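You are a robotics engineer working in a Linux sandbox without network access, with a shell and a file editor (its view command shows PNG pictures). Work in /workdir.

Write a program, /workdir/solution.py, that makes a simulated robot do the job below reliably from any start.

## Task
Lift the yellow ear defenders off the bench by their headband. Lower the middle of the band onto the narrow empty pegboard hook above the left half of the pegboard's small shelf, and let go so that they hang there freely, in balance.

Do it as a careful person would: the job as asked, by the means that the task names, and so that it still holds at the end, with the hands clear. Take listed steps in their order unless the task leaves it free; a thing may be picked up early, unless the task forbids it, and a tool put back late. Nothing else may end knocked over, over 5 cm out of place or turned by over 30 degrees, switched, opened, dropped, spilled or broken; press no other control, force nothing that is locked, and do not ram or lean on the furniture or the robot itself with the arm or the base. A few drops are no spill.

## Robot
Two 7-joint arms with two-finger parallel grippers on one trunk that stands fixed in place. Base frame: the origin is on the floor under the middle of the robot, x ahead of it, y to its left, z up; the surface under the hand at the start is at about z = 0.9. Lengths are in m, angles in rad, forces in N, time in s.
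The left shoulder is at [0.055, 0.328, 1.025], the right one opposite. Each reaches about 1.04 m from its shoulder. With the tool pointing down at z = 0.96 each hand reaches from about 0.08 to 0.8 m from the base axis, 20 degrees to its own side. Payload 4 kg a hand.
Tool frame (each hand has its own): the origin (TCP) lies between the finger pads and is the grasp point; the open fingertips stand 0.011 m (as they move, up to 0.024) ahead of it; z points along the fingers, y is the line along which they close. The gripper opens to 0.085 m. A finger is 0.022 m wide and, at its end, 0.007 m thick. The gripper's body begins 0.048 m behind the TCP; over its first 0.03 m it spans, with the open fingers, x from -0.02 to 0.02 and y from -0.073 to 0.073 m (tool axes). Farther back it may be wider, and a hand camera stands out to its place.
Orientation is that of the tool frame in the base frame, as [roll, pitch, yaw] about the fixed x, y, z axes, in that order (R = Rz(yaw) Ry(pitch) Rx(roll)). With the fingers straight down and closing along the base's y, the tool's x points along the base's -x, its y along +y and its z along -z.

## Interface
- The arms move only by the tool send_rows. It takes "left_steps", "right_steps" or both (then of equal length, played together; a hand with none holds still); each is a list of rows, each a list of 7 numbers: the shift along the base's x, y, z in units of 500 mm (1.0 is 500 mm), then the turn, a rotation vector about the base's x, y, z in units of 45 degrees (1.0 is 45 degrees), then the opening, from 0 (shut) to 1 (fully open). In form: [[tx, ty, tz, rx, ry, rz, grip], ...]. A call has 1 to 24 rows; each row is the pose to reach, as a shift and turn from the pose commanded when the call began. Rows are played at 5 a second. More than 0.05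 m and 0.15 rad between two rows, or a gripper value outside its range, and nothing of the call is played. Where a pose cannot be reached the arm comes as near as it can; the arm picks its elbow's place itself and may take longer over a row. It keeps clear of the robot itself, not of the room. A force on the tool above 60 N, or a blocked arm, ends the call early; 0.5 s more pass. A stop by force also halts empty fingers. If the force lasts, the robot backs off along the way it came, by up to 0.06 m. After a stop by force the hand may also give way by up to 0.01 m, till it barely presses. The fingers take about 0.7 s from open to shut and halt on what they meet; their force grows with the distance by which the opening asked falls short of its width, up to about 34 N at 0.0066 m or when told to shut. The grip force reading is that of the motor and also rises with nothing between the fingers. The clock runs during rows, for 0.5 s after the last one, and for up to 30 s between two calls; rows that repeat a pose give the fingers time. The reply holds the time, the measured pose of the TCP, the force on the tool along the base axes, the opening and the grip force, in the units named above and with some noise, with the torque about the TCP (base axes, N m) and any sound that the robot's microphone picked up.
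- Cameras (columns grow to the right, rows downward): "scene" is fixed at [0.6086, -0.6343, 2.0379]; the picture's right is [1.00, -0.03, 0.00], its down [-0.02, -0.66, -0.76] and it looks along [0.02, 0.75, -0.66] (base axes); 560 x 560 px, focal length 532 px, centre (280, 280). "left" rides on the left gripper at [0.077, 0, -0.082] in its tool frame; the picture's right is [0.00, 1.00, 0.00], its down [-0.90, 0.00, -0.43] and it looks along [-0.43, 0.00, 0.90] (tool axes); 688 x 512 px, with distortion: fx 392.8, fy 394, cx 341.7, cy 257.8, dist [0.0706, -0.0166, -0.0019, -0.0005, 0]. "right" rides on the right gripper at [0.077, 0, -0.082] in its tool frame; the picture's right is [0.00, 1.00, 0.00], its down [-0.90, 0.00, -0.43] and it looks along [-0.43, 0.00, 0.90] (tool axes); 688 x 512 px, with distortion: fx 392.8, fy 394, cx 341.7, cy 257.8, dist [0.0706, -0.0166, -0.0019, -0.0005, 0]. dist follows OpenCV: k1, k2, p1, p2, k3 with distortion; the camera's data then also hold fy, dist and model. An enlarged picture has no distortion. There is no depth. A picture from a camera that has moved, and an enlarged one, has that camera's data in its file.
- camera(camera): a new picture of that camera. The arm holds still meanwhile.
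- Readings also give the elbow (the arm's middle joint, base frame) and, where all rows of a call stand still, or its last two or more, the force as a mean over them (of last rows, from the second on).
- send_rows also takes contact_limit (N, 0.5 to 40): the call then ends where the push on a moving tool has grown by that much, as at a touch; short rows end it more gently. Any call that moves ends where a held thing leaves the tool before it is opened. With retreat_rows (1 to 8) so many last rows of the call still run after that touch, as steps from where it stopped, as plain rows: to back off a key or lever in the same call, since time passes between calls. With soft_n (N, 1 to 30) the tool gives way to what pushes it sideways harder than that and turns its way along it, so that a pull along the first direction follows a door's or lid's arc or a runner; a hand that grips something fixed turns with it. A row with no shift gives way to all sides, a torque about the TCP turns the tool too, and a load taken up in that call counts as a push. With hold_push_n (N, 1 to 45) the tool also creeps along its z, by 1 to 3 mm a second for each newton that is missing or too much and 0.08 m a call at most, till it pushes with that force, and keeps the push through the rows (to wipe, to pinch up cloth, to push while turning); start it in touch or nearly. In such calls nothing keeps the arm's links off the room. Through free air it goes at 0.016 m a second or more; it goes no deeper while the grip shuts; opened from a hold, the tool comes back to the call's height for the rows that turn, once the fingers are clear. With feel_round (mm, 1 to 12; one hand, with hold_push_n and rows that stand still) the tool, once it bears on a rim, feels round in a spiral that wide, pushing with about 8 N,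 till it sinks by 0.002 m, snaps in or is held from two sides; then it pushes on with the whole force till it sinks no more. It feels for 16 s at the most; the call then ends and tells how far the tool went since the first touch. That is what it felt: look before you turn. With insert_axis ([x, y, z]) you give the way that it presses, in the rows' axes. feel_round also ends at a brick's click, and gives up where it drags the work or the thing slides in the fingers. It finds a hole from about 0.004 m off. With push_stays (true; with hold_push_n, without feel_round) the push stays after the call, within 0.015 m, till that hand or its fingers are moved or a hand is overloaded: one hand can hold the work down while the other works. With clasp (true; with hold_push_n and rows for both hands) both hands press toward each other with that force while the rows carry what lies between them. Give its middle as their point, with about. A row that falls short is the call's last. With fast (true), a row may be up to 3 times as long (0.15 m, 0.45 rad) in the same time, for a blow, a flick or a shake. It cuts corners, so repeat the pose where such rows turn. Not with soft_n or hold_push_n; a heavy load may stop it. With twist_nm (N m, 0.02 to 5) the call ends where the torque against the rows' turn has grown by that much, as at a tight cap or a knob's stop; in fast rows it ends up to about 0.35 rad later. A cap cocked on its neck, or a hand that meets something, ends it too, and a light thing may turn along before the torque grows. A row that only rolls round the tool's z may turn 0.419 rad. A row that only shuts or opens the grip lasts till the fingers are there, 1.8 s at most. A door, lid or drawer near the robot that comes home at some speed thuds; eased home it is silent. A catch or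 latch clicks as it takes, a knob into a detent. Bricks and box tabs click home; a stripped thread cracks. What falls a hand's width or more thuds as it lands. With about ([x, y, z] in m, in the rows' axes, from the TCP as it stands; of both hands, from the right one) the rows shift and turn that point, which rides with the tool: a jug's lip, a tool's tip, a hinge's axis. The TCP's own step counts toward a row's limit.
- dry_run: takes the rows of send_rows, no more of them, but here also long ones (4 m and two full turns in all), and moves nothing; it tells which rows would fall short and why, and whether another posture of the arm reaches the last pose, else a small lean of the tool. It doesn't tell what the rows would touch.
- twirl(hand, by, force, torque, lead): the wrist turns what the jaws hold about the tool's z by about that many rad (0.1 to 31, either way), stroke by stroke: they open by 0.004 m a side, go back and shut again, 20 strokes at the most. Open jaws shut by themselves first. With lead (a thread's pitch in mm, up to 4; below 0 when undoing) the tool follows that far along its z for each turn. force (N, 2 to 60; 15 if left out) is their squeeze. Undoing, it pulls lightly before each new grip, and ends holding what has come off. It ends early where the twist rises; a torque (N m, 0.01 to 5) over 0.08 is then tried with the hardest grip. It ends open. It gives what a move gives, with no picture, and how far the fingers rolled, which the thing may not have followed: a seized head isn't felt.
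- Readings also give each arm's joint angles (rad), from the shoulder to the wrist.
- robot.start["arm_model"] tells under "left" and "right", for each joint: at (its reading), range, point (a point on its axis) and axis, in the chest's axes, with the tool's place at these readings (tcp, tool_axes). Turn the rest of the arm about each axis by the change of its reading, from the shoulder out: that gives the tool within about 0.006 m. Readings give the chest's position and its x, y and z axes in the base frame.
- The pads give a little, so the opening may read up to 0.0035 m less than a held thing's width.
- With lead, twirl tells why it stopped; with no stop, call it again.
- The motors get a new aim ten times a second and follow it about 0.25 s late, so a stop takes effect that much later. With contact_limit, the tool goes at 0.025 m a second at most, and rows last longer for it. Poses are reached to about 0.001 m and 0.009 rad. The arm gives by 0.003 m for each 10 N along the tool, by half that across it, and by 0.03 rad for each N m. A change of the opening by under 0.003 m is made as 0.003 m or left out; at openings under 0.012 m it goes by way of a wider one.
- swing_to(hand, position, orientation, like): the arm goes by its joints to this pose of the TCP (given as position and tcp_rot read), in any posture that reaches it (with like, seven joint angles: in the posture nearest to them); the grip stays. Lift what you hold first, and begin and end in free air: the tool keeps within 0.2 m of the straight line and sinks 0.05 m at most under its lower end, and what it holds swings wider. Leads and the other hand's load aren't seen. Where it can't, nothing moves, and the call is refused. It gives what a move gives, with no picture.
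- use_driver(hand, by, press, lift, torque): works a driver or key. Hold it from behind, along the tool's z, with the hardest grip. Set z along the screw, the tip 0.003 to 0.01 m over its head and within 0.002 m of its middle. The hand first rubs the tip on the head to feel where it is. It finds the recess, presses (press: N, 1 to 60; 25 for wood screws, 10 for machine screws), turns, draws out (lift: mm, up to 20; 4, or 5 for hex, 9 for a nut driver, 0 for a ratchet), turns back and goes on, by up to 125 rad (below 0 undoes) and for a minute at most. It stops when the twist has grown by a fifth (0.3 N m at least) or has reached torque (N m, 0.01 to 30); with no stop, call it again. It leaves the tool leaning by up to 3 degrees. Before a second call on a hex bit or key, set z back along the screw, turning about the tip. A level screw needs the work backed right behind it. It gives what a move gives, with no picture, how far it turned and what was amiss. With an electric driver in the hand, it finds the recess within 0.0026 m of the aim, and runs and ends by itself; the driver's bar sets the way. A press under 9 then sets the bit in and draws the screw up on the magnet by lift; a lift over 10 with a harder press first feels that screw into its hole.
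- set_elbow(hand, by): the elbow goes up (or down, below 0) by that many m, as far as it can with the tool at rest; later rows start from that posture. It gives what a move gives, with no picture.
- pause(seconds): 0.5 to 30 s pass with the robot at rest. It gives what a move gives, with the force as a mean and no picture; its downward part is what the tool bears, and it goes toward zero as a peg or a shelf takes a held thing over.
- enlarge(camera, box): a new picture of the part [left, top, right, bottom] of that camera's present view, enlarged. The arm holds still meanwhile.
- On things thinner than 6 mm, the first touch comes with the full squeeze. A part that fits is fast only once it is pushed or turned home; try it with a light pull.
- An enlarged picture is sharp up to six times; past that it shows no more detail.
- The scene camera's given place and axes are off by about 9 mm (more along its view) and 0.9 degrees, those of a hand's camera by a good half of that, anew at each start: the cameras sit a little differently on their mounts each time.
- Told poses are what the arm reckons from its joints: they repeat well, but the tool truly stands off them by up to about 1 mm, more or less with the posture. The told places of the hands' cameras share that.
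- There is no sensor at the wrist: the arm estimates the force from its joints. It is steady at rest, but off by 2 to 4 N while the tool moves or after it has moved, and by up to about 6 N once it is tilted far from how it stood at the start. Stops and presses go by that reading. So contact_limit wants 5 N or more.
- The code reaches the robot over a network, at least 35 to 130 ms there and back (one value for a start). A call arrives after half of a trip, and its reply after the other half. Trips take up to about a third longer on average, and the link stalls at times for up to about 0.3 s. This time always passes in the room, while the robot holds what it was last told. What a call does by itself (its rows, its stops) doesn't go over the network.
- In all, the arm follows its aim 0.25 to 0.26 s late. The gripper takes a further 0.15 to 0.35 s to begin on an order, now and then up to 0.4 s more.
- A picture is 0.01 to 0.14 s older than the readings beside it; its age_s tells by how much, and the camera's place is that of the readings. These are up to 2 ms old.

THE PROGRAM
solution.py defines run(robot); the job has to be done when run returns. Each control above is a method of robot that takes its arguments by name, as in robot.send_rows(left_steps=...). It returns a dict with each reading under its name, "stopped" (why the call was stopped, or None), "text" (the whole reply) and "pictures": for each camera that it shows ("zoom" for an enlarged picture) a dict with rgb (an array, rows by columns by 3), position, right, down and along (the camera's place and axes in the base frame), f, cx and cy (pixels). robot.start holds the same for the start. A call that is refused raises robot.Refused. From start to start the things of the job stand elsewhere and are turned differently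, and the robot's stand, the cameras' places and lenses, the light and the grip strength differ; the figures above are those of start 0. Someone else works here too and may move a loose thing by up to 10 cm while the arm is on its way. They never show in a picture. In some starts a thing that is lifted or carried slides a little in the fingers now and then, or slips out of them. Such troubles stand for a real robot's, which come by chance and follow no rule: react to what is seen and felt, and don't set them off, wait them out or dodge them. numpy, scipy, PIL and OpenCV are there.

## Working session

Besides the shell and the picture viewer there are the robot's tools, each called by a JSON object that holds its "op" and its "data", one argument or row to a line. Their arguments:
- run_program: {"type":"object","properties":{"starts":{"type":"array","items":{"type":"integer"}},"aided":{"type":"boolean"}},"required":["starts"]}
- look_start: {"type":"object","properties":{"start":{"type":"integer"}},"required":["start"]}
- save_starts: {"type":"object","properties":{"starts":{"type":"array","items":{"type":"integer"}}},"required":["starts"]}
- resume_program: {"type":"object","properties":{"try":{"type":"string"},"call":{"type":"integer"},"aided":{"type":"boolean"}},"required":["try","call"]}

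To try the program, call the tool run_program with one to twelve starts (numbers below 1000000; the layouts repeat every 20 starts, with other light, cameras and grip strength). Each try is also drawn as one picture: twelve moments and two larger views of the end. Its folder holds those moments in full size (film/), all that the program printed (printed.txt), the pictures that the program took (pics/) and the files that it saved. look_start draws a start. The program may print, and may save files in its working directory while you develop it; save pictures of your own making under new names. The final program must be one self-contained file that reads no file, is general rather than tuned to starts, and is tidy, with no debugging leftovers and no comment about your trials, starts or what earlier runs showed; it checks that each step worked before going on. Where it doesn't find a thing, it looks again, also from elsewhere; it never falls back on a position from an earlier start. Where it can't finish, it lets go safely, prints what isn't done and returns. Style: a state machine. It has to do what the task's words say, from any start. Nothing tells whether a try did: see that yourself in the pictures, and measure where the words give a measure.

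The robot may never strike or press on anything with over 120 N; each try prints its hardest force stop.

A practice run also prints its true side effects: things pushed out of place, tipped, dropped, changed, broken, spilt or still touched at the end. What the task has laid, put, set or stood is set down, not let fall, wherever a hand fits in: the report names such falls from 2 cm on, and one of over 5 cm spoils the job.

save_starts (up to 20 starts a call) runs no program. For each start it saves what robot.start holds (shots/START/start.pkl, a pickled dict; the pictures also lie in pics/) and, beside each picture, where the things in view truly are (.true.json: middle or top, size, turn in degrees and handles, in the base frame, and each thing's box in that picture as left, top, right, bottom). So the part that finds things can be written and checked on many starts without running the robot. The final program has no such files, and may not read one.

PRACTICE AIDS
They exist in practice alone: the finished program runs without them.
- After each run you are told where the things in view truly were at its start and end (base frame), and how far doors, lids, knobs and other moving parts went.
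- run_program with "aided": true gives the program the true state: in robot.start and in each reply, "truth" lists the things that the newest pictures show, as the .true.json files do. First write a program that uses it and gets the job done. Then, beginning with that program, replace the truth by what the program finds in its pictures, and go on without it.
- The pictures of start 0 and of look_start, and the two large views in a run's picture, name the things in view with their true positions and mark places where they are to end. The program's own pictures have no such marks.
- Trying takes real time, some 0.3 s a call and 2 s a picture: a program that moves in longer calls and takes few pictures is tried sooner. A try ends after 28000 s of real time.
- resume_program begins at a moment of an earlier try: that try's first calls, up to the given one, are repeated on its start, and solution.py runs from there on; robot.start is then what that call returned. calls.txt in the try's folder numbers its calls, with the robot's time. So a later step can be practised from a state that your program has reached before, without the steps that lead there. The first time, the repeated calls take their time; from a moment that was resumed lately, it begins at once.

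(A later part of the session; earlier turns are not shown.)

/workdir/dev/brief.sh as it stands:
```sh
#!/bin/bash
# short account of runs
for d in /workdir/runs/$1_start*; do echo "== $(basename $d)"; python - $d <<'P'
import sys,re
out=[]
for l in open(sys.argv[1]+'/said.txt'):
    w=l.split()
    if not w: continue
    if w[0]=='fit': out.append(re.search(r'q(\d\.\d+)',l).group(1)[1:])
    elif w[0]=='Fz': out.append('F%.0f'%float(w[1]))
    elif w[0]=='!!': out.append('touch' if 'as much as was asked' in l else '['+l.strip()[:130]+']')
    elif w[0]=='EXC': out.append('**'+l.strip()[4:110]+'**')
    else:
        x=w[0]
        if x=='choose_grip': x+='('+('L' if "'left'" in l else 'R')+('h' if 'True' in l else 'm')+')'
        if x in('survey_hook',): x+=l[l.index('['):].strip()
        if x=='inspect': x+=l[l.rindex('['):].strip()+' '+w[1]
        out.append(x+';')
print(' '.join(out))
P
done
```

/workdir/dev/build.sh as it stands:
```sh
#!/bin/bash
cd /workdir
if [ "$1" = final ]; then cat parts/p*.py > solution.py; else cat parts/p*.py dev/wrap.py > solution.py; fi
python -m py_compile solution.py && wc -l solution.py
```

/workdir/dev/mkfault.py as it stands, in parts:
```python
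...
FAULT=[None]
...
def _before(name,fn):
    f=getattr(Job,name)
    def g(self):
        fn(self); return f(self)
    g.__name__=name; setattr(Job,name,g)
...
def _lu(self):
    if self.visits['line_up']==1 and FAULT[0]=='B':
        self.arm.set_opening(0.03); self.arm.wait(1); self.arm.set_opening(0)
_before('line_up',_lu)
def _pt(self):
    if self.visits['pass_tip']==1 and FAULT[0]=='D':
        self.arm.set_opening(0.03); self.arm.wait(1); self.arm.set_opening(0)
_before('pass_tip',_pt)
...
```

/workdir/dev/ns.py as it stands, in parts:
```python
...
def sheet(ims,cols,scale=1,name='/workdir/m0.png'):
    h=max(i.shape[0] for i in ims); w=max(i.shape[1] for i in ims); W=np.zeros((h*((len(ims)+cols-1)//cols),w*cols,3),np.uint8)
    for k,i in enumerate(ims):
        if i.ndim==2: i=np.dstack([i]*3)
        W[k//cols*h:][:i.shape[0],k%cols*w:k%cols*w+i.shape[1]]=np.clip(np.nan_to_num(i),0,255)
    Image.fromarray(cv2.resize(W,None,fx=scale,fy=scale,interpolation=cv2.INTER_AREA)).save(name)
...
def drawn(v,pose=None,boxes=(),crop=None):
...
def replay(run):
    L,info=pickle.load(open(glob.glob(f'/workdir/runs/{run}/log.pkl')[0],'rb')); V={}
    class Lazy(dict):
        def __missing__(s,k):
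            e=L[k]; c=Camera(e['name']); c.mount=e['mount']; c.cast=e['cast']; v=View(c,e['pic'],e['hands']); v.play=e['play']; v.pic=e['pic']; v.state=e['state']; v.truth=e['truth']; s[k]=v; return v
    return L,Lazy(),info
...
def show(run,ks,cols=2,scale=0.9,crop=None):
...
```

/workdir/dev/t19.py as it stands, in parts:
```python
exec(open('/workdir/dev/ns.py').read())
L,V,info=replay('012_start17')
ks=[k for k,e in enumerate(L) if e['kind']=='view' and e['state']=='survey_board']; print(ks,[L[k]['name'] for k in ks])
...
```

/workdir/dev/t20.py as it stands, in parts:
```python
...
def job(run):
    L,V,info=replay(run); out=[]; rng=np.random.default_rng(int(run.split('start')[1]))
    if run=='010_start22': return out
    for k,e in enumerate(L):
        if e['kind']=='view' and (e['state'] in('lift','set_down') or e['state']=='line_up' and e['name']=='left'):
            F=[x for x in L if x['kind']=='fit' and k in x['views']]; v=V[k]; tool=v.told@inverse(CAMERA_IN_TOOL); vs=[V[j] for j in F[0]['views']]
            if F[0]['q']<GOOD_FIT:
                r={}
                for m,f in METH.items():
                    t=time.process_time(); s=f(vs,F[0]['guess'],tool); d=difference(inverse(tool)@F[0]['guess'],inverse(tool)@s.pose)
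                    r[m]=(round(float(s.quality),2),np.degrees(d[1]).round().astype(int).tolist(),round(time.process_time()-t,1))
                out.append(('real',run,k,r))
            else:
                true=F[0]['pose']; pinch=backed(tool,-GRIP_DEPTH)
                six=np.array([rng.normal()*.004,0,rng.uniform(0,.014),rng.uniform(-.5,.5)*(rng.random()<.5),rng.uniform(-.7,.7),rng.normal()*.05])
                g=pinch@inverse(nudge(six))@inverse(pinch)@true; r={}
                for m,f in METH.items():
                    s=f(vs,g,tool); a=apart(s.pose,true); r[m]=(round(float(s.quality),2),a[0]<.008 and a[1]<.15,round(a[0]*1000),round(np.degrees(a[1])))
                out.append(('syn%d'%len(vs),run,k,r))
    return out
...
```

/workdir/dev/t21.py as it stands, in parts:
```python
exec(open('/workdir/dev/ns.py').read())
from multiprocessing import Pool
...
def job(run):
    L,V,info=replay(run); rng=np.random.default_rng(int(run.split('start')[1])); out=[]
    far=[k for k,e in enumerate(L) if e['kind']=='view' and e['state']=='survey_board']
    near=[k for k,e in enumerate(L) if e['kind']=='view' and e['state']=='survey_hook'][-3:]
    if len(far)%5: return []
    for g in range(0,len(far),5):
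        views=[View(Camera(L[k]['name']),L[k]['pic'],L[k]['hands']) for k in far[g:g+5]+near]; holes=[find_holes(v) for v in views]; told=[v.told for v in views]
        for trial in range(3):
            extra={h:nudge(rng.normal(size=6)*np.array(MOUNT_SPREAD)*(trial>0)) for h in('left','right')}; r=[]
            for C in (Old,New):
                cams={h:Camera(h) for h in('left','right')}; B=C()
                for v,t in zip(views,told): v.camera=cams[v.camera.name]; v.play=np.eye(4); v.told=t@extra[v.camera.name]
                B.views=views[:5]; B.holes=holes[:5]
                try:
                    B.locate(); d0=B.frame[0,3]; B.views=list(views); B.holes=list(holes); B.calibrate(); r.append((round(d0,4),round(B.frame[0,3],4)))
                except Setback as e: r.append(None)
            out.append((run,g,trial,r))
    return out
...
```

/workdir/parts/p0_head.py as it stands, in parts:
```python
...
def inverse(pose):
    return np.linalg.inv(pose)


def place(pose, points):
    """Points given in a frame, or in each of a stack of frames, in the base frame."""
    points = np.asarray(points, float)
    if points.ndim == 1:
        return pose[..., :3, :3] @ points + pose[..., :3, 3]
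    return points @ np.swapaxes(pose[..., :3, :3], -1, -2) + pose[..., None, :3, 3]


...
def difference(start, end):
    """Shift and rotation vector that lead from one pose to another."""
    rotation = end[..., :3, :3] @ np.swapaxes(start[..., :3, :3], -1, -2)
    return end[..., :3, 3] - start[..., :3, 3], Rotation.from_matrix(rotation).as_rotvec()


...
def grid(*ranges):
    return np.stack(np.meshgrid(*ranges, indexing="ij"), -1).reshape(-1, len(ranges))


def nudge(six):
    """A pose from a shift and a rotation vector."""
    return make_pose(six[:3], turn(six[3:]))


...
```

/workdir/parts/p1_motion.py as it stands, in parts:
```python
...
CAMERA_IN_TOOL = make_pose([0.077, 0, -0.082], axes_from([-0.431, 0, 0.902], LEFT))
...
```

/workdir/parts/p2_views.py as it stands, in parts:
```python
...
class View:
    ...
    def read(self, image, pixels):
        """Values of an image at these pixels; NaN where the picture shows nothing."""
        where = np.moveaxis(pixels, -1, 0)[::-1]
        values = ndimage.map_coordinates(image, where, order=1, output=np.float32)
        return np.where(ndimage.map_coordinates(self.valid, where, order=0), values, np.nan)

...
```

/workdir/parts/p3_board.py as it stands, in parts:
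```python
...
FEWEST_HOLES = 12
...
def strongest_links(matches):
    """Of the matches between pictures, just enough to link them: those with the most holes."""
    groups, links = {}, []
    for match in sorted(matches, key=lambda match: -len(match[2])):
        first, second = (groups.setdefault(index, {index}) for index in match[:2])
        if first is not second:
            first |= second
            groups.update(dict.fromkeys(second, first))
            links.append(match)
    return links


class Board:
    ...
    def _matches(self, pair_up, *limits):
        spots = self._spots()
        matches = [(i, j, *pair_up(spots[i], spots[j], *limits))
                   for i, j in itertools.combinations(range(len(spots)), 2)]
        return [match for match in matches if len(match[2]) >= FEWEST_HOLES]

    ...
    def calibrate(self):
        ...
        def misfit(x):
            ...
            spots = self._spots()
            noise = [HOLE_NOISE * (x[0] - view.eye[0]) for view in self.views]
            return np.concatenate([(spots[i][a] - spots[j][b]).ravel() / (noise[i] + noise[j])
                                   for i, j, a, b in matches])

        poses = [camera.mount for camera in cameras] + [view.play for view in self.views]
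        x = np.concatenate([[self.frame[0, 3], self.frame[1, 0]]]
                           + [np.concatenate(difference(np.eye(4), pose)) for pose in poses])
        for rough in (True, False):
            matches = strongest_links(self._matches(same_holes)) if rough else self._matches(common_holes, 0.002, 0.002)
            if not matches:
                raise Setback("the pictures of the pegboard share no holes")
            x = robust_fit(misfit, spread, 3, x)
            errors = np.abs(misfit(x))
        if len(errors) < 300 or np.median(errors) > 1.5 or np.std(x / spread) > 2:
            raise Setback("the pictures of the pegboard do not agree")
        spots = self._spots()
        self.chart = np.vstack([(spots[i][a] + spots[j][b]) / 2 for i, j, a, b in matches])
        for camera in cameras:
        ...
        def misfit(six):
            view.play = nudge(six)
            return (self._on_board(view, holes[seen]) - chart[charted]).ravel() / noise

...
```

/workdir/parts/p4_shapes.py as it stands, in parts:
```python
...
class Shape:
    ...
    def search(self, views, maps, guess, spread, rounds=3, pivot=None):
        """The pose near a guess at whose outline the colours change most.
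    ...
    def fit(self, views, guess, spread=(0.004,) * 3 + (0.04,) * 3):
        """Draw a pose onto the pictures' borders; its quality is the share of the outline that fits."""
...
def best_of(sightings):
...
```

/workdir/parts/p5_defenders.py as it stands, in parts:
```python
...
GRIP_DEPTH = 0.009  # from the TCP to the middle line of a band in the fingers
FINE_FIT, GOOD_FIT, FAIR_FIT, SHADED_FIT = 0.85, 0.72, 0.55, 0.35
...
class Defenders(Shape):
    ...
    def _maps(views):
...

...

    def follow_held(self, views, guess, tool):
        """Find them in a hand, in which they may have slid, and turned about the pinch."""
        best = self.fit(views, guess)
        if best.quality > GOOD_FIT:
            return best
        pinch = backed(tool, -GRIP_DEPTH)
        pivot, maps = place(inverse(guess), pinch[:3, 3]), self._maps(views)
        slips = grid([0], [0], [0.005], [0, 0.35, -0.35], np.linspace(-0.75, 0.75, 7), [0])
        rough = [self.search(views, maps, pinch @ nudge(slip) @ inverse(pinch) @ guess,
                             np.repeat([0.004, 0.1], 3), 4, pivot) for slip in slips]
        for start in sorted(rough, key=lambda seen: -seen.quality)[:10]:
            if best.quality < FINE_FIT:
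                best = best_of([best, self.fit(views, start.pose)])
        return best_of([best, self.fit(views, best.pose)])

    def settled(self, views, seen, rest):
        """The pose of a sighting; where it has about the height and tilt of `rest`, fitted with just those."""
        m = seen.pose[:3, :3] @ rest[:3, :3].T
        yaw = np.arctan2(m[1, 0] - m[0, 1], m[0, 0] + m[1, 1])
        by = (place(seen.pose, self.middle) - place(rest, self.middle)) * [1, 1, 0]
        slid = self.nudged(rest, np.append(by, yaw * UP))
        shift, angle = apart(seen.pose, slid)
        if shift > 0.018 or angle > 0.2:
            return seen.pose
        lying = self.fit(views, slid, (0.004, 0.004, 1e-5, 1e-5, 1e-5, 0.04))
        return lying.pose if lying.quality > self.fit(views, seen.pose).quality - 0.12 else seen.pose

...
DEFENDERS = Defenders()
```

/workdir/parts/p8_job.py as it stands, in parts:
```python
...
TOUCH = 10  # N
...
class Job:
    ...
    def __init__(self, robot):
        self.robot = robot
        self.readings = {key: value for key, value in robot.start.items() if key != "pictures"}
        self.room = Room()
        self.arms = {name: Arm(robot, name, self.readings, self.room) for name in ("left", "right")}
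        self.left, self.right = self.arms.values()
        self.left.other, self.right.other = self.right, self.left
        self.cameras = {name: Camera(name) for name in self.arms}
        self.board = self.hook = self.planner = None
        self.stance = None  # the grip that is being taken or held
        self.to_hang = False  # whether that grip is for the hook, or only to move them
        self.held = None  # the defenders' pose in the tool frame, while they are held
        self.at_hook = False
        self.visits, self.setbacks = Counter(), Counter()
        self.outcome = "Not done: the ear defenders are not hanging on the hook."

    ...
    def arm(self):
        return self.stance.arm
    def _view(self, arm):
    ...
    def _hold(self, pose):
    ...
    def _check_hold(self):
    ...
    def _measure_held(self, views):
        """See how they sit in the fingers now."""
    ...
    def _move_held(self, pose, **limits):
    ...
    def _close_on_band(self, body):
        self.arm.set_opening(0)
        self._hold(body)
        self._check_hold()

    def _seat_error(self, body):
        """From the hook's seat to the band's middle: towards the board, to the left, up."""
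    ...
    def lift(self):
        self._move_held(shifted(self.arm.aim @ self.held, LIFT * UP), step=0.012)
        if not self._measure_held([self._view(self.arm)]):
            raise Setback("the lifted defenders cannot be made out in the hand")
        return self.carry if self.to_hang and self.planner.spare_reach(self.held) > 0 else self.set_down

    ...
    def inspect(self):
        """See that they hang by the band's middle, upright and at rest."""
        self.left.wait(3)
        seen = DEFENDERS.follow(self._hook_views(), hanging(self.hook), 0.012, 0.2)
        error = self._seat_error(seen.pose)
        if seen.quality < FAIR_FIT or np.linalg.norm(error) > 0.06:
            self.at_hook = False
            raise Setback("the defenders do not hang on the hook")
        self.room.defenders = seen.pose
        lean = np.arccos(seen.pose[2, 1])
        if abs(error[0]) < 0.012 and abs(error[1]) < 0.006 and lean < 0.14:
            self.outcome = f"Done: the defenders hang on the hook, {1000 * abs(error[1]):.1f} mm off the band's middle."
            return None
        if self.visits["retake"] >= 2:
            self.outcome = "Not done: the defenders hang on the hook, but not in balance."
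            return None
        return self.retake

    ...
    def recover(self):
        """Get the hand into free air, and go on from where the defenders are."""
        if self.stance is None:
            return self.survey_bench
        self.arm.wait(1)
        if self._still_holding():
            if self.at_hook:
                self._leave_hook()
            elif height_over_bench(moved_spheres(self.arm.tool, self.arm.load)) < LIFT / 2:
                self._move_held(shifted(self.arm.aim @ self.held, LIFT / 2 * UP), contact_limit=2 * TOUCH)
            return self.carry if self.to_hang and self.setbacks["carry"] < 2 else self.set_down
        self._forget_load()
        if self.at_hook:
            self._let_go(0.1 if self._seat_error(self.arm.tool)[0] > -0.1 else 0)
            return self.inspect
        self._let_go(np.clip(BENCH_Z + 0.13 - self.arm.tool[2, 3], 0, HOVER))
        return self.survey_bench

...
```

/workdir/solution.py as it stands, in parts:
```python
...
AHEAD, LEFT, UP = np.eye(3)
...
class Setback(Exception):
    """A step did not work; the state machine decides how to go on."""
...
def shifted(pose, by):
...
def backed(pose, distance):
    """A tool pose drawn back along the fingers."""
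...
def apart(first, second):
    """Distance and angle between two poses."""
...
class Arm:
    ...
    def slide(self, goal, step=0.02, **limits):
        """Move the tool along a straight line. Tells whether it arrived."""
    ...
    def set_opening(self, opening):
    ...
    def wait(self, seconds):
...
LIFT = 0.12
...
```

```bash
cd /workdir && cat > dev/t22.py <<'E'
src=open('/workdir/dev/t21.py').read().split("runs=[")[0].replace('(Old,New)','(New,)')
exec(src)
exec(open('/workdir/parts/p3_board.py').read()); New=Board
rf=robust_fit
def robust_fit(misfit,spread,rounds,start=None):
    x=rf(misfit,spread,rounds,start); e=np.abs(misfit(x)); print('  n',len(e),'med',np.median(e).round(2),'std',np.std(x/spread).round(2),x[:2]); return x
sl=strongest_links
def strongest_links(m):
    r=sl(m); print('all',[(i,j,len(a)) for i,j,a,b in m][:10],'\nlinks',[(i,j,len(a)) for i,j,a,b in r]); return r
print(job('012_start17'))
E
python dev/t22.py | cut -c1-200
```

```text
all [(0, 1, 179), (0, 2, 165), (0, 3, 77), (0, 4, 63), (1, 2, 172), (1, 3, 88), (1, 4, 70), (2, 3, 57), (2, 4, 137), (3, 4, 178)] 
links [(0, 1, 179), (3, 4, 178), (1, 2, 172), (2, 4, 137)]
  n 1332 med 0.16 std 0.81 [ 0.8786 -0.002 ]
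  n 3424 med 0.17 std 0.83 [ 0.8789 -0.0019]
all [(0, 1, 179), (0, 2, 170), (0, 3, 178), (0, 4, 162), (0, 5, 103), (0, 6, 67), (0, 7, 89), (1, 2, 173), (1, 3, 208), (1, 4, 168)] 
links [(1, 3, 208), (3, 4, 182), (0, 1, 179), (1, 2, 173), (1, 5, 140), (3, 7, 106), (4, 6, 68)]
  n 2112 med 0.19 std 0.8 [ 0.879  -0.0017]
  n 6454 med 0.2 std 0.81 [ 0.879  -0.0013]
all [(0, 1, 179), (0, 2, 170), (0, 3, 27), (0, 4, 64), (1, 2, 173), (1, 3, 85), (1, 4, 28), (2, 3, 73), (2, 4, 143), (3, 4, 167)] 
links [(0, 1, 179), (1, 2, 173), (3, 4, 167), (2, 4, 143)]
  n 1324 med 0.16 std 1.04 [ 0.8788 -0.0019]
  n 3424 med 0.17 std 1.05 [ 0.8791 -0.0018]
all [(0, 1, 179), (0, 2, 170), (0, 3, 178), (0, 4, 162), (0, 5, 103), (0, 6, 67), (0, 7, 89), (1, 2, 173), (1, 3, 208), (1, 4, 168)] 
links [(1, 3, 208), (3, 4, 182), (0, 1, 179), (1, 2, 173), (1, 5, 141), (3, 7, 106), (4, 6, 68)]
  n 2114 med 0.19 std 0.97 [ 0.879  -0.0016]
  n 6454 med 0.2 std 0.98 [ 0.879  -0.0013]
all [(0, 1, 170), (0, 2, 120), (0, 3, 19), (0, 4, 19), (1, 2, 145), (1, 3, 18), (1, 4, 20), (2, 3, 16), (3, 4, 182)] 
links [(3, 4, 182), (0, 1, 170), (1, 2, 145), (1, 4, 20)]
  n 1034 med 0.17 std 3.39 [ 0.8684 -0.0039]
  n 1494 med 0.17 std 3.35 [ 0.868  -0.0038]
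all [(0, 1, 223), (0, 2, 169), (0, 3, 31), (0, 4, 64), (1, 2, 172), (1, 3, 38), (1, 4, 69), (2, 3, 51), (2, 4, 139), (3, 4, 168)] 
links [(0, 1, 223), (1, 2, 172), (3, 4, 168), (2, 4, 139)]
  n 1404 med 0.16 std 0.8 [ 0.8789 -0.0017]
  n 3616 med 0.16 std 0.81 [ 0.8789 -0.0015]
all [(0, 1, 223), (0, 2, 170), (0, 3, 247), (0, 4, 162), (0, 5, 132), (0, 6, 64), (0, 7, 110), (1, 2, 173), (1, 3, 194), (1, 4, 169)] 
links [(0, 3, 247), (0, 1, 223), (1, 2, 173), (1, 4, 169), (1, 5, 141), (0, 7, 110), (4, 6, 70)]
  n 2266 med 0.19 std 0.8 [ 0.879  -0.0011]
  n 6766 med 0.2 std 0.81 [ 0.8789 -0.001 ]
all [(0, 1, 223), (0, 2, 161), (0, 3, 20), (0, 4, 21), (1, 2, 171), (1, 3, 27), (1, 4, 27), (2, 4, 23), (3, 4, 168)] 
links [(0, 1, 223), (1, 2, 171), (3, 4, 168), (1, 3, 27)]
  n 1178 med 0.17 std 3.0 [ 0.8787 -0.0021]
  n 1620 med 0.18 std 3.0 [ 0.8788 -0.0024]
all [(0, 1, 223), (0, 2, 170), (0, 3, 28), (0, 4, 80), (1, 2, 172), (1, 3, 69), (1, 4, 164), (2, 3, 26), (2, 4, 120), (3, 4, 168)] 
links [(0, 1, 223), (1, 2, 172), (3, 4, 168), (1, 4, 164)]
  n 1454 med 0.16 std 0.85 [ 0.8786 -0.0017]
  n 3616 med 0.16 std 0.86 [ 0.8787 -0.0015]
all [(0, 1, 223), (0, 2, 170), (0, 3, 247), (0, 4, 162), (0, 5, 132), (0, 6, 64), (0, 7, 111), (1, 2, 173), (1, 3, 194), (1, 4, 169)] 
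links [(0, 3, 247), (0, 1, 223), (1, 2, 173), (1, 4, 169), (1, 5, 141), (0, 7, 111), (4, 6, 70)]
  n 2268 med 0.19 std 0.83 [ 0.879 -0.001]
  n 6766 med 0.2 std 0.84 [ 0.8789 -0.001 ]
[('012_start17', 0, 0, [(np.float64(0.8789), np.float64(0.879))]), ('012_start17', 0, 1, [(np.float64(0.8791), np.float64(0.879))]), ('012_start17', 0, 2, [None]), ('012_start17', 5, 0, [(np.float64(0
```

```bash
cd /workdir && python - <<'E'
def sub(path, old, new):
    s=open(path).read(); assert s.count(old)==1,(path,old,s.count(old)); open(path,'w').write(s.replace(old,new))
P='parts/p3_board.py'
sub(P,'        if first is not second:\n','        if first is not second and len(match[2]) >= 4 * FEWEST_HOLES:\n')
sub(P,'''        for rough in (True, False):
            matches = strongest_links(self._matches(same_holes)) if rough else self._matches(common_holes, 0.002, 0.002)
''','''        for rough in (True, True, False):
            matches = self._matches(same_holes) if rough else self._matches(common_holes, 0.002, 0.002)
            matches = strongest_links(matches) if rough else matches
''')
E
sed -i 's/for trial in range(3)/for trial in range(5)/' dev/t21.py; OMP_NUM_THREADS=1 OPENBLAS_NUM_THREADS=1 python dev/t21.py
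```

```text
old 122 125 [0.8784 0.8783] [0.0032 0.0013] [0.8687 0.8758] [0.8858 0.8804] [('012_start17', 0, 0), ('012_start17', 0, 2), ('012_start17', 0, 3)]
new 125 125 [0.8784 0.8783] [0.0032 0.0013] [0.8682 0.8758] [0.8858 0.8804] []
```

```bash
cd /workdir && python - <<'E'
def sub(path, old, new):
    s=open(path).read(); assert s.count(old)==1,(path,old,s.count(old)); open(path,'w').write(s.replace(old,new))
P='parts/p8_job.py'
sub(P,'''        self._measure_held([self._view(self.arm)])
        self._move_held(shifted(body, 0.04 * UP), step=0.012)
''','''        planned = self.held
        self._measure_held([self._view(self.arm)])
        if apart(planned, self.held)[1] > 0.2:
            raise Setback("the defenders have turned in the fingers")
        self._move_held(shifted(body, 0.04 * UP), step=0.012)
''')
sub(P,'''                self._move_held(shifted(self.arm.aim @ self.held, LIFT / 2 * UP), contact_limit=2 * TOUCH)
''','''                self.arm.slide(shifted(self.arm.aim, LIFT / 2 * UP), contact_limit=2 * TOUCH)
''')
sub(P,'abs(error[1]) < 0.006 and lean < 0.14','abs(error[1]) < 0.0035 and lean < 0.12')
P='dev/mkfault.py'
sub(P,'''FAULT[0]=='B':
        self.arm.set_opening(0.03); self.arm.wait(1); self.arm.set_opening(0)''','''FAULT[0]=='B':
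        self.arm.set_opening(0.05); self.arm.slide(backed(self.arm.aim,.08)); self.arm.set_opening(0)''')
sub(P,'''FAULT[0]=='D':
        self.arm.set_opening(0.03); self.arm.wait(1); self.arm.set_opening(0)''','''FAULT[0]=='D':
        self.arm.set_opening(0.05); self.arm.slide(backed(self.arm.aim,.08)); self.arm.set_opening(0)''')
sub(P,'''def _pt(self):''','''def _ca(self):
    if self.visits['carry']==1 and FAULT[0]=='I':
        self.arm.slide(shifted(self.arm.aim,[-.05,0,.12])); self.arm.set_opening(0.05); self.arm.wait(1); self.arm.set_opening(0)
_before('carry',_ca)
def _pt(self):''')
E
python dev/mkfault.py 4=A 7=B 8=D 14=I 19=I && python -m py_compile solution.py
```

```text
(no output)
```

{"op": "run_program", "data": {
  "starts": [4,7,8,14,19],
  "aided": true
}}

```text
start 4: the program ran to its end; ended at 222 s after 118 calls; force stops 0; side effects: none; picture: runs/013_start4/film.png
truly, at the start (base frame, m): ear defenders middle [0.636, -0.03, 0.941], turned -135.0 degrees; bottom second west pegboard hook top [0.828, 0.064, 1.603], turned -90.0 degrees; copper rivet middle [0.351, 0.322, 0.908], turned 90.0 degrees; copper rivet middle [0.35, 0.361, 0.908], turned 90.0 degrees; parts tray middle [0.33, 0.32, 0.909], turned -90.0 degrees; copper rivet middle [0.351, 0.28, 0.908], turned 90.0 degrees; rope length middle [0.43, -0.32, 0.905]; copper rivet middle [0.309, 0.318, 0.908], turned 90.0 degrees; copper rivet middle [0.309, 0.361, 0.908], turned 90.0 degrees; copper rivet middle [0.308, 0.281, 0.908], turned 90.0 degrees; rope length middle [0.29, -0.32, 0.905]; rivet press ram middle [0.55, 0.16, 1.079], slid to -0.0 (shut 0.0, open 0.066); ultrasonic cleaner start button middle [0.535, 0.5, 0.95], slid to -0.0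 (shut 0.0, open 0.004); rope end sealer power switch middle [0.57, -0.212, 0.945], turned to -0.0 degrees (shut 0.0, open 90.0); salt-crusted hinge middle [0.37, 0.54, 0.914], turned -90.0 degrees; rivet press lever middle [0.605, 0.16, 1.263], turned to -0.0 degrees (shut 0.0, open 76.0)
truly, at the end (base frame, m): ear defenders middle [0.818, 0.065, 1.517], turned -89.0 degrees; bottom second west pegboard hook top [0.828, 0.064, 1.603], turned -90.0 degrees; adjustable spanner middle [0.864, 0.139, 1.707], turned -175.0 degrees; rivet press lever middle [0.605, 0.16, 1.263], turned to -0.0 degrees (shut 0.0, open 76.0); cross screwdriver middle [0.831, -0.165, 1.51], turned -42.0 degrees; spanner middle [0.86, 0.319, 1.722], turned 168.0 degrees; ratchet middle [0.863, -0.241, 1.713], turned -180.0 degrees
truly, parts that move: rivet press ram slides from 0 (shut) to 66 (open) mm: -0 at the start, -0 to -0 on the way, -0 at the end; ultrasonic cleaner start button slides from 0 (shut) to 4 (open) mm: -0 at the start, -0 to -0 on the way, -0 at the end; rope end sealer power switch turns from 0 (shut) to 90 (open) degrees: -0 at the start, -0 to -0 on the way, -0 at the end; rivet press lever turns from 0 (shut) to 76 (open) degrees: -0 at the start, -0 to -0 on the way, -0 at the end; ultrasonic cleaner lid turns from 0 (shut) to 100 (open) degrees: -0 at the start, -0 to -0 on the way, -0 at the end
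fault A
Done: the defenders hang on the hook, 0.0 mm off the band's middle.

start 7: the program ran to its end; ended at 168 s after 93 calls; force stops 0; side effects: none; picture: runs/013_start7/film.png
truly, at the start (base frame, m): ear defenders middle [0.521, -0.04, 0.941], turned 4.0 degrees; bottom second west pegboard hook top [0.828, 0.064, 1.603], turned -90.0 degrees; copper rivet middle [0.351, 0.322, 0.908], turned 90.0 degrees; copper rivet middle [0.35, 0.361, 0.908], turned 90.0 degrees; parts tray middle [0.33, 0.32, 0.909], turned -90.0 degrees; copper rivet middle [0.351, 0.28, 0.908], turned 90.0 degrees; rope length middle [0.43, -0.32, 0.905]; copper rivet middle [0.309, 0.318, 0.908], turned 90.0 degrees; copper rivet middle [0.309, 0.361, 0.908], turned 90.0 degrees; copper rivet middle [0.308, 0.281, 0.908], turned 90.0 degrees; rope length middle [0.29, -0.32, 0.905]; rivet press ram middle [0.55, 0.16, 1.079], slid to -0.0 (shut 0.0, open 0.066); rope end sealer power switch middle [0.57, -0.212, 0.945], turned to -0.0 degrees (shut 0.0, open 90.0); salt-crusted hinge middle [0.37, 0.54, 0.914], turned -90.0 degrees; rivet press lever middle [0.605, 0.16, 1.263], turned to -0.0 degrees (shut 0.0, open 76.0); leather strap middle [0.347, 0.07, 0.902], turned -92.0 degrees
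truly, at the end (base frame, m): ear defenders middle [0.82, 0.065, 1.517], turned -91.0 degrees; bottom second west pegboard hook top [0.828, 0.064, 1.603], turned -90.0 degrees; adjustable spanner middle [0.864, 0.139, 1.707], turned -175.0 degrees; cross screwdriver middle [0.831, -0.165, 1.51], turned -42.0 degrees; rivet press lever middle [0.605, 0.16, 1.263], turned to -0.0 degrees (shut 0.0, open 76.0); spanner middle [0.86, 0.319, 1.722], turned 168.0 degrees; ratchet middle [0.863, -0.241, 1.713], turned -180.0 degrees
truly, parts that move: rivet press ram slides from 0 (shut) to 66 (open) mm: -0 at the start, -0 to -0 on the way, -0 at the end; rope end sealer power switch turns from 0 (shut) to 90 (open) degrees: -0 at the start, -0 to -0 on the way, -0 at the end; rivet press lever turns from 0 (shut) to 76 (open) degrees: -0 at the start, -0 to -0 on the way, -0 at the end; bench vice jaw slides from -20 (shut) to 31 (open) mm: -0 at the start, -0 to -0 on the way, -0 at the end
fault B
Done: the defenders hang on the hook, 1.4 mm off the band's middle.

start 8: the program ran to its end; ended at 344 s after 163 calls; force stops 0; side effects: none; picture: runs/013_start8/film.png
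truly, at the start (base frame, m): ear defenders middle [0.585, 0.043, 0.941], turned -49.0 degrees; bottom second west pegboard hook top [0.828, 0.114, 1.603], turned -90.0 degrees; rivet press ram middle [0.55, 0.21, 1.079], slid to -0.0 (shut 0.0, open 0.066); copper rivet middle [0.351, 0.33, 0.908], turned 90.0 degrees; copper rivet middle [0.351, 0.372, 0.908], turned 90.0 degrees; copper rivet middle [0.308, 0.331, 0.908], turned 90.0 degrees; parts tray middle [0.33, 0.37, 0.909], turned -90.0 degrees; copper rivet middle [0.309, 0.368, 0.908], turned 90.0 degrees; copper rivet middle [0.35, 0.411, 0.908], turned 90.0 degrees; rope length middle [0.43, -0.27, 0.905]; copper rivet middle [0.309, 0.411, 0.908], turned 90.0 degrees; rope length middle [0.29, -0.27, 0.905]; rivet press lever middle [0.605, 0.21, 1.263], turned to -0.0 degrees (shut 0.0, open 76.0); leather strap middle [0.361, 0.12, 0.902], turned -92.0 degrees; rope end sealer power switch middle [0.57, -0.162, 0.945], turned to -0.0 degrees (shut 0.0, open 90.0); ultrasonic cleaner start button middle [0.535, 0.55, 0.95], slid to -0.0 (shut 0.0, open 0.004)
truly, at the end (base frame, m): ear defenders middle [0.497, -0.012, 0.941], turned -68.0 degrees; bottom second west pegboard hook top [0.828, 0.114, 1.603], turned -90.0 degrees; rivet press ram middle [0.55, 0.21, 1.079], slid to -0.0 (shut 0.0, open 0.066); rope end sealer power switch middle [0.57, -0.162, 0.945], turned to -0.0 degrees (shut 0.0, open 90.0); leather strap middle [0.361, 0.12, 0.902], turned -92.0 degrees; hand brush middle [0.815, 0.0, 0.939], turned -90.0 degrees; rivet press lever middle [0.605, 0.21, 1.263], turned to -0.0 degrees (shut 0.0, open 76.0); cross screwdriver middle [0.831, -0.115, 1.51], turned -42.0 degrees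; rope length middle [0.43, -0.27, 0.905]; ratchet middle [0.863, -0.191, 1.713], turned -180.0 degrees; rope length middle [0.29, -0.27, 0.905]
truly, parts that move: rivet press ram slides from 0 (shut) to 66 (open) mm: -0 at the start, -0 to -0 on the way, -0 at the end; rivet press lever turns from 0 (shut) to 76 (open) degrees: -0 at the start, -0 to -0 on the way, -0 at the end; rope end sealer power switch turns from 0 (shut) to 90 (open) degrees: -0 at the start, -0 to -0 on the way, -0 at the end; ultrasonic cleaner start button slides from 0 (shut) to 4 (open) mm: -0 at the start, -0 to -0 on the way, -0 at the end
fault D
pass_tip: the defenders cannot be made out in the hand
line_up: the defenders cannot be made out in the hand
line_up: the defenders cannot be made out in the hand
line_up: the defenders cannot be made out in the hand
line_up: the defenders cannot be made out in the hand
line_up: the defenders cannot be made out in the hand
line_up: the defenders cannot be made out in the hand
line_up: the defenders cannot be made out in the hand
line_up: the defenders cannot be made out in the hand
line_up: the defenders cannot be made out in the hand
line_up: the defenders cannot be made out in the hand
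line_up: the defenders cannot be made out in the hand
give_up: the defenders have turned in the fingers
give_up: the defenders have turned in the fingers
Not done: the ear defenders are not hanging on the hook.

start 14: the program ran to its end; ended at 319 s after 166 calls; force stops 0; side effects: none; picture: runs/013_start14/film.png
truly, at the start (base frame, m): ear defenders middle [0.58, -0.038, 0.941], turned 176.0 degrees; bottom second west pegboard hook top [0.828, 0.064, 1.603], turned -90.0 degrees; copper rivet middle [0.351, 0.322, 0.908], turned 90.0 degrees; copper rivet middle [0.35, 0.361, 0.908], turned 90.0 degrees; parts tray middle [0.33, 0.32, 0.909], turned -90.0 degrees; copper rivet middle [0.351, 0.28, 0.908], turned 90.0 degrees; rope length middle [0.43, -0.32, 0.905]; copper rivet middle [0.309, 0.318, 0.908], turned 90.0 degrees; copper rivet middle [0.309, 0.361, 0.908], turned 90.0 degrees; copper rivet middle [0.308, 0.281, 0.908], turned 90.0 degrees; rope length middle [0.29, -0.32, 0.905]; rivet press ram middle [0.55, 0.16, 1.079], slid to -0.0 (shut 0.0, open 0.066); ultrasonic cleaner start button middle [0.535, 0.5, 0.95], slid to -0.0 (shut 0.0, open 0.004); rope end sealer power switch middle [0.57, -0.212, 0.945], turned to -0.0 degrees (shut 0.0, open 90.0); salt-crusted hinge middle [0.37, 0.54, 0.914], turned -90.0 degrees; rivet press lever middle [0.605, 0.16, 1.263], turned to -0.0 degrees (shut 0.0, open 76.0)
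truly, at the end (base frame, m): ear defenders middle [0.819, 0.065, 1.517], turned -90.0 degrees; bottom second west pegboard hook top [0.828, 0.064, 1.603], turned -90.0 degrees; adjustable spanner middle [0.864, 0.139, 1.707], turned -175.0 degrees; rivet press lever middle [0.605, 0.16, 1.263], turned to -0.0 degrees (shut 0.0, open 76.0); cross screwdriver middle [0.831, -0.165, 1.51], turned -42.0 degrees; spanner middle [0.86, 0.319, 1.722], turned 168.0 degrees; ratchet middle [0.863, -0.241, 1.713], turned -180.0 degrees
truly, parts that move: rivet press ram slides from 0 (shut) to 66 (open) mm: -0 at the start, -0 to -0 on the way, -0 at the end; ultrasonic cleaner start button slides from 0 (shut) to 4 (open) mm: -0 at the start, -0 to -0 on the way, -0 at the end; rope end sealer power switch turns from 0 (shut) to 90 (open) degrees: -0 at the start, -0 to -0 on the way, -0 at the end; rivet press lever turns from 0 (shut) to 76 (open) degrees: -0 at the start, -0 to -0 on the way, -0 at the end; frame bench fourth drawer slides from 0 (shut) to 320 (open) mm: 0 at the start, 0 to 0 on the way, 0 at the end; frame bench third drawer slides from 0 (shut) to 320 (open) mm: 0 at the start, 0 to 0 on the way, 0 at the end
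fault I
carry: the defenders are not in the hand
Done: the defenders hang on the hook, 1.2 mm off the band's middle.

start 19: the program ran to its end; ended at 219 s after 120 calls; force stops 0; side effects: none; picture: runs/013_start19/film.png
truly, at the start (base frame, m): ear defenders middle [0.611, -0.036, 0.941], turned 33.0 degrees; bottom second west pegboard hook top [0.828, 0.064, 1.603], turned -90.0 degrees; copper rivet middle [0.351, 0.322, 0.908], turned 90.0 degrees; copper rivet middle [0.35, 0.361, 0.908], turned 90.0 degrees; parts tray middle [0.33, 0.32, 0.909], turned -90.0 degrees; copper rivet middle [0.351, 0.28, 0.908], turned 90.0 degrees; rope length middle [0.43, -0.32, 0.905]; copper rivet middle [0.309, 0.318, 0.908], turned 90.0 degrees; copper rivet middle [0.309, 0.361, 0.908], turned 90.0 degrees; copper rivet middle [0.308, 0.281, 0.908], turned 90.0 degrees; rope length middle [0.29, -0.32, 0.905]; rivet press ram middle [0.55, 0.16, 1.079], slid to -0.0 (shut 0.0, open 0.066); rope end sealer power switch middle [0.57, -0.212, 0.945], turned to -0.0 degrees (shut 0.0, open 90.0); salt-crusted hinge middle [0.37, 0.54, 0.914], turned -90.0 degrees; rivet press lever middle [0.605, 0.16, 1.263], turned to -0.0 degrees (shut 0.0, open 76.0); leather strap middle [0.317, 0.07, 0.902], turned -92.0 degrees
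truly, at the end (base frame, m): ear defenders middle [0.818, 0.065, 1.517], turned -90.0 degrees; bottom second west pegboard hook top [0.828, 0.064, 1.603], turned -90.0 degrees; adjustable spanner middle [0.864, 0.139, 1.707], turned -175.0 degrees; rivet press lever middle [0.605, 0.16, 1.263], turned to -0.0 degrees (shut 0.0, open 76.0); cross screwdriver middle [0.831, -0.165, 1.51], turned -42.0 degrees; spanner middle [0.86, 0.319, 1.722], turned 168.0 degrees; ratchet middle [0.863, -0.241, 1.713], turned -180.0 degrees
truly, parts that move: rivet press ram slides from 0 (shut) to 66 (open) mm: -0 at the start, -0 to -0 on the way, -0 at the end; rope end sealer power switch turns from 0 (shut) to 90 (open) degrees: -0 at the start, -0 to -0 on the way, -0 at the end; rivet press lever turns from 0 (shut) to 76 (open) degrees: -0 at the start, -0 to -0 on the way, -0 at the end; ultrasonic cleaner lid turns from 0 (shut) to 100 (open) degrees: -0 at the start, -0 to -0 on the way, -0 at the end
fault I
carry: the defenders are not in the hand
Done: the defenders hang on the hook, 0.4 mm off the band's middle.
```

```bash
cd /workdir && dev/build.sh; dev/brief.sh 013 | grep -A1 -E "start(8|14|19|7)$" | sed -E 's/(\.[0-9]{2} ){6,}/... /g' | cut -c1-1500; cat > dev/t19.py <<'E'
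exec(open('/workdir/dev/ns.py').read())
L,V,info=replay('013_start8')
ks=[k for k,e in enumerate(L) if e['kind']=='view' and e['state'] in('pass_tip','line_up','set_down')]
print([(k,L[k]['state'],L[k]['name']) for k in ks])
show('013_start8',ks[2:6],2,0.8)
E
python dev/t19.py
```

```text
1678 solution.py
== 013_start14
survey_board; survey_hook[0.8299 0.0641 1.6062]; .87 .95 .89 .85 .87 survey_bench; choose_grip(Lm); .81 .80 .80 reach_for_band; .68 grasp; .89 lift; .91 touch set_down; choose_grip(Lh); .77 .76 .78 reach_for_band; .68 grasp; .92 lift; [!! None ['heard: thud']] **Setback('the defenders are not in the hand')** carry; recover; .85 .93 .82 .83 .85 survey_bench; choose_grip(Rm); .85 .76 .86 reach_for_band; .71 grasp; .85 lift; .95 set_down; choose_grip(Lh); .78 .77 .79 reach_for_band; .70 grasp; .91 lift; carry; .88 line_up; .89 pass_tip; .80 F-2 F-2 F-2 F-2 F-2 F-0 F2 .82 lower; release; .88 inspect[-0.5  1.2  0.1] t=319;
== 013_start19
survey_board; survey_hook[0.8275 0.0638 1.6066]; .89 .95 .84 .88 .90 survey_bench; choose_grip(Lh); .00 .90 .90 .92 reach_for_band; choose_grip(Lh); .93 .92 .93 reach_for_band; .74 grasp; .93 lift; [!! None ['left hand out of reach, approached as far as the arm can: row 6 (row 6: joint 6 at its end (1 is at the shoulder); short] [!! None ['heard: thud']] **Setback('the defenders are not in the hand')** carry; recover; .85 .94 .89 .85 .86 survey_bench; choose_grip(Lh); .75 .74 .73 reach_for_band; .60 grasp; .90 lift; carry; .88 line_up; .90 pass_tip; .81 F1 F2 F2 F2 F2 F7 .79 lower; release; .88 inspect[-0.4  0.4  0.5] t=219;
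--
== 013_start7
survey_board; survey_hook[0.8296 0.0657 1.6058]; .88 .94 .83 .80 .88 survey_bench; choose_grip(Lh); .81 .76 .81 reach_for_band; .55 grasp; .85 lift; carry; ... line_up; .86 pass_tip; .72 F-1 F-1 F-2 F-2 F-2 F0 F1 .74 lower; release; .83 inspect[0.6 1.4 0.1] t=167;
== 013_start8
survey_board; survey_hook[0.8272 0.1146 1.6064]; .87 .85 .89 .85 .87 survey_bench; choose_grip(Lm); .75 .73 .74 reach_for_band; .59 grasp; .88 lift; .92 set_down; choose_grip(Lh); .77 .71 .77 reach_for_band; .63 grasp; .91 lift; carry; .85 line_up; ... **Setback('the defenders cannot be made out in the hand')** pass_tip; recover; carry; ... **Setback('the defenders cannot be made out in the hand')** line_up; recover; carry; ... **Setback('the defenders cannot be made out in the hand')** line_up; recover; carry; ... **Setback('the defenders cannot be made out in the hand')** line_up; recover; carry; ... **Setback('the defenders cannot be made out in the hand')** line_up; recover; carry; ... **Setback('the defenders cannot be made out in the hand')** line_up; recover; carry; ... **Setback('the defenders cannot be made out in the hand')** line_up; recover; carry; ... **Setback('the defenders cannot be made out in the hand')** line_up; recover; carry; ... **Setback('the defenders cannot be made out in the hand')** line_up; recover; carry; ... **Setback('the defenders cannot be made out in the hand')** line_up; recover; carry; ... **Setback('the defenders cannot be made out in the hand')** line_up; recover; carry; ... **Setback('the defenders cannot be made out in the hand')** line_up; recover; ... **Setback('the defenders have turned in the fingers')** set_down; **Setback('the defenders have turned in the fingers')** give_up; recover; ... **Setback('the defenders have turned in t
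[(61, 'set_down', 'left'), (87, 'line_up', 'right'), (88, 'line_up', 'left'), (95, 'pass_tip', 'right'), (96, 'pass_tip', 'left'), (114, 'line_up', 'right'), (115, 'line_up', 'left'), (131, 'line_up', 'right'), (132, 'line_up', 'left'), (149, 'line_up', 'right'), (150, 'line_up', 'left'), (167, 'line_up', 'right'), (168, 'line_up', 'left'), (185, 'line_up', 'right'), (186, 'line_up', 'left'), (202, 'line_up', 'right'), (203, 'line_up', 'left'), (219, 'line_up', 'right'), (220, 'line_up', 'left'), (237, 'line_up', 'right'), (238, 'line_up', 'left'), (255, 'line_up', 'right'), (256, 'line_up', 'left'), (272, 'line_up', 'right'), (273, 'line_up', 'left'), (289, 'line_up', 'right'), (290, 'line_up', 'left'), (307, 'set_down', 'left'), (322, 'set_down', 'left'), (338, 'set_down', 'left')]
```

View /workdir/m0.png

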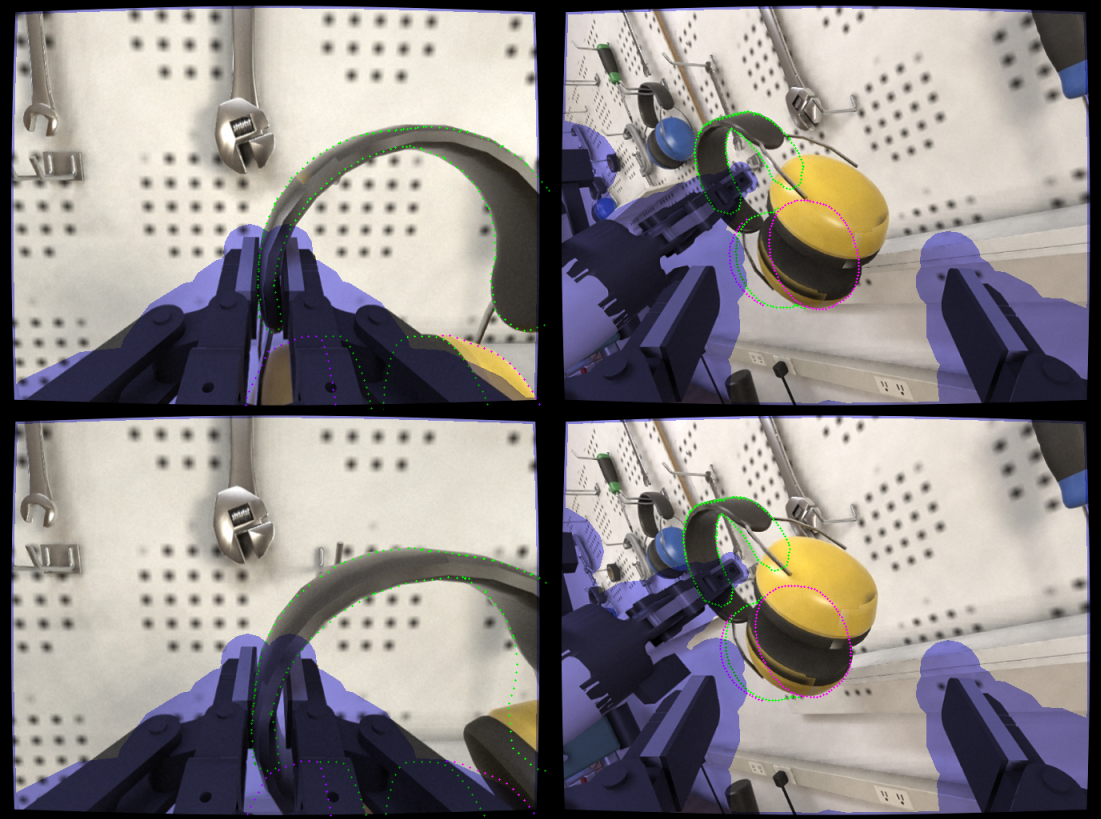

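```bash
cd /workdir && python - <<'E'
def sub(path, old, new):
    s=open(path).read(); assert s.count(old)==1,(path,old,s.count(old)); open(path,'w').write(s.replace(old,new))
P='parts/p5_defenders.py'
s=open(P).read()
a=s.index('    def follow_held(self'); b=s.index('    def settled(self')
s=s[:a]+'''    def follow_held(self, views, guess, tool):
        """Find them in a hand, where they may have turned about the pinch or slid along the band."""
        best = self.fit(views, guess)
        if best.quality > GOOD_FIT:
            return best
        pinch, maps, rough = backed(tool, -GRIP_DEPTH), self._maps(views), []
        for along, tipped, turned in np.vstack([grid([0], [0, 0.35, -0.35], np.linspace(-0.75, 0.75, 7)),
                                                grid([0.3, -0.3, 0.6, -0.6], [0], [0, 0.3, -0.3])]):
            slip = pinch @ nudge([0, 0, 0.005, tipped, turned, 0]) @ inverse(pinch)
            start = slip @ guess @ nudge([0, 0, 0, 0, 0, along])
            pivot = place(inverse(start), pinch[:3, 3])
            rough.append(self.search(views, maps, start, np.repeat([0.004, 0.1], 3), 4, pivot))
        for start in sorted(rough, key=lambda seen: -seen.quality)[:12]:
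            if best.quality < FINE_FIT:
                best = best_of([best, self.fit(views, start.pose)])
        return best_of([best, self.fit(views, best.pose)])

'''+s[b:]
open(P,'w').write(s)
P='parts/p8_job.py'
sub(P,'''        self.at_hook = False
        self.visits''','''        self.tries_with_grip = 0
        self.at_hook = False
        self.visits''')
sub(P,'''        self._hold(body)
        self._check_hold()
''','''        self._hold(body)
        self.tries_with_grip = 0
        self._check_hold()
''')
sub(P,'''            return self.carry if self.to_hang and self.setbacks["carry"] < 2 else self.set_down
''','''            self.tries_with_grip += 1
            return self.carry if self.to_hang and self.tries_with_grip < 3 else self.set_down
''')
E
cat > dev/t19.py <<'E'
exec(open('/workdir/dev/ns.py').read())
L,V,info=replay('013_start8'); ims=[]
for k in (96,115,307,322):
    F=[x for x in L if x['kind']=='fit' and k in x['views']]; vs=[V[j] for j in F[0]['views']]; tool=V[k].told@inverse(CAMERA_IN_TOOL)
    t=time.process_time(); s=DEFENDERS.follow_held(vs,F[0]['guess'],tool); d=difference(inverse(tool)@F[0]['guess'],inverse(tool)@s.pose)
    print(k,s.quality,np.degrees(d[1]).round(),time.process_time()-t,'logged',max(x['q'] for x in F)); ims.append(drawn(vs[0],s.pose))
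sheet(ims,2,.7)
E
python dev/t19.py; sed -i "s/^METH=.*/METH={'new':lambda v,g,t:DEFENDERS.follow_held(v,g,t)}/; /^ 'piv8'/d" dev/t20.py;  OMP_NUM_THREADS=1 OPENBLAS_NUM_THREADS=1 python dev/t20.py
```

```text
96 0.9211087420042644 [  7.   6. -36.] 5.447023272 logged 0.3816793893129771
115 0.9376344086021505 [  7.   6. -37.] 5.348026932 logged 0.36049382716049383
307 0.9197080291970803 [  8.  14. -42.] 3.025392935000001 logged 0.6796875
322 0.8633093525179856 [  2.   3. -41.] 2.9991556940000006 logged 0.7706422018348624
('real', '010_start35', 57, {'new': (0.85, [-8, 7, -1], 5.6)})
('real', '011_start26', 122, {'new': (0.68, [2, 22, -16], 4.6)})
('real', '011_start26', 135, {'new': (0.94, [-2, 14, 1], 3.7)})
('real', '012_start13', 89, {'new': (0.96, [-21, 1, 0], 1.5)})
('real', '012_start13', 98, {'new': (0.93, [-20, 1, 0], 1.4)})
('real', '012_start13', 108, {'new': (0.96, [-4, 0, 0], 2.0)})
('real', '012_start18', 174, {'new': (0.82, [-3, -1, -4], 3.5)})
('real', '012_start9', 103, {'new': (0.94, [3, 33, 1], 2.6)})
syn1 37
new 0.95 wrong q [(0.65, 4, 18), (0.93, 22, 17)]
syn2 22
new 1.0 wrong q []
```

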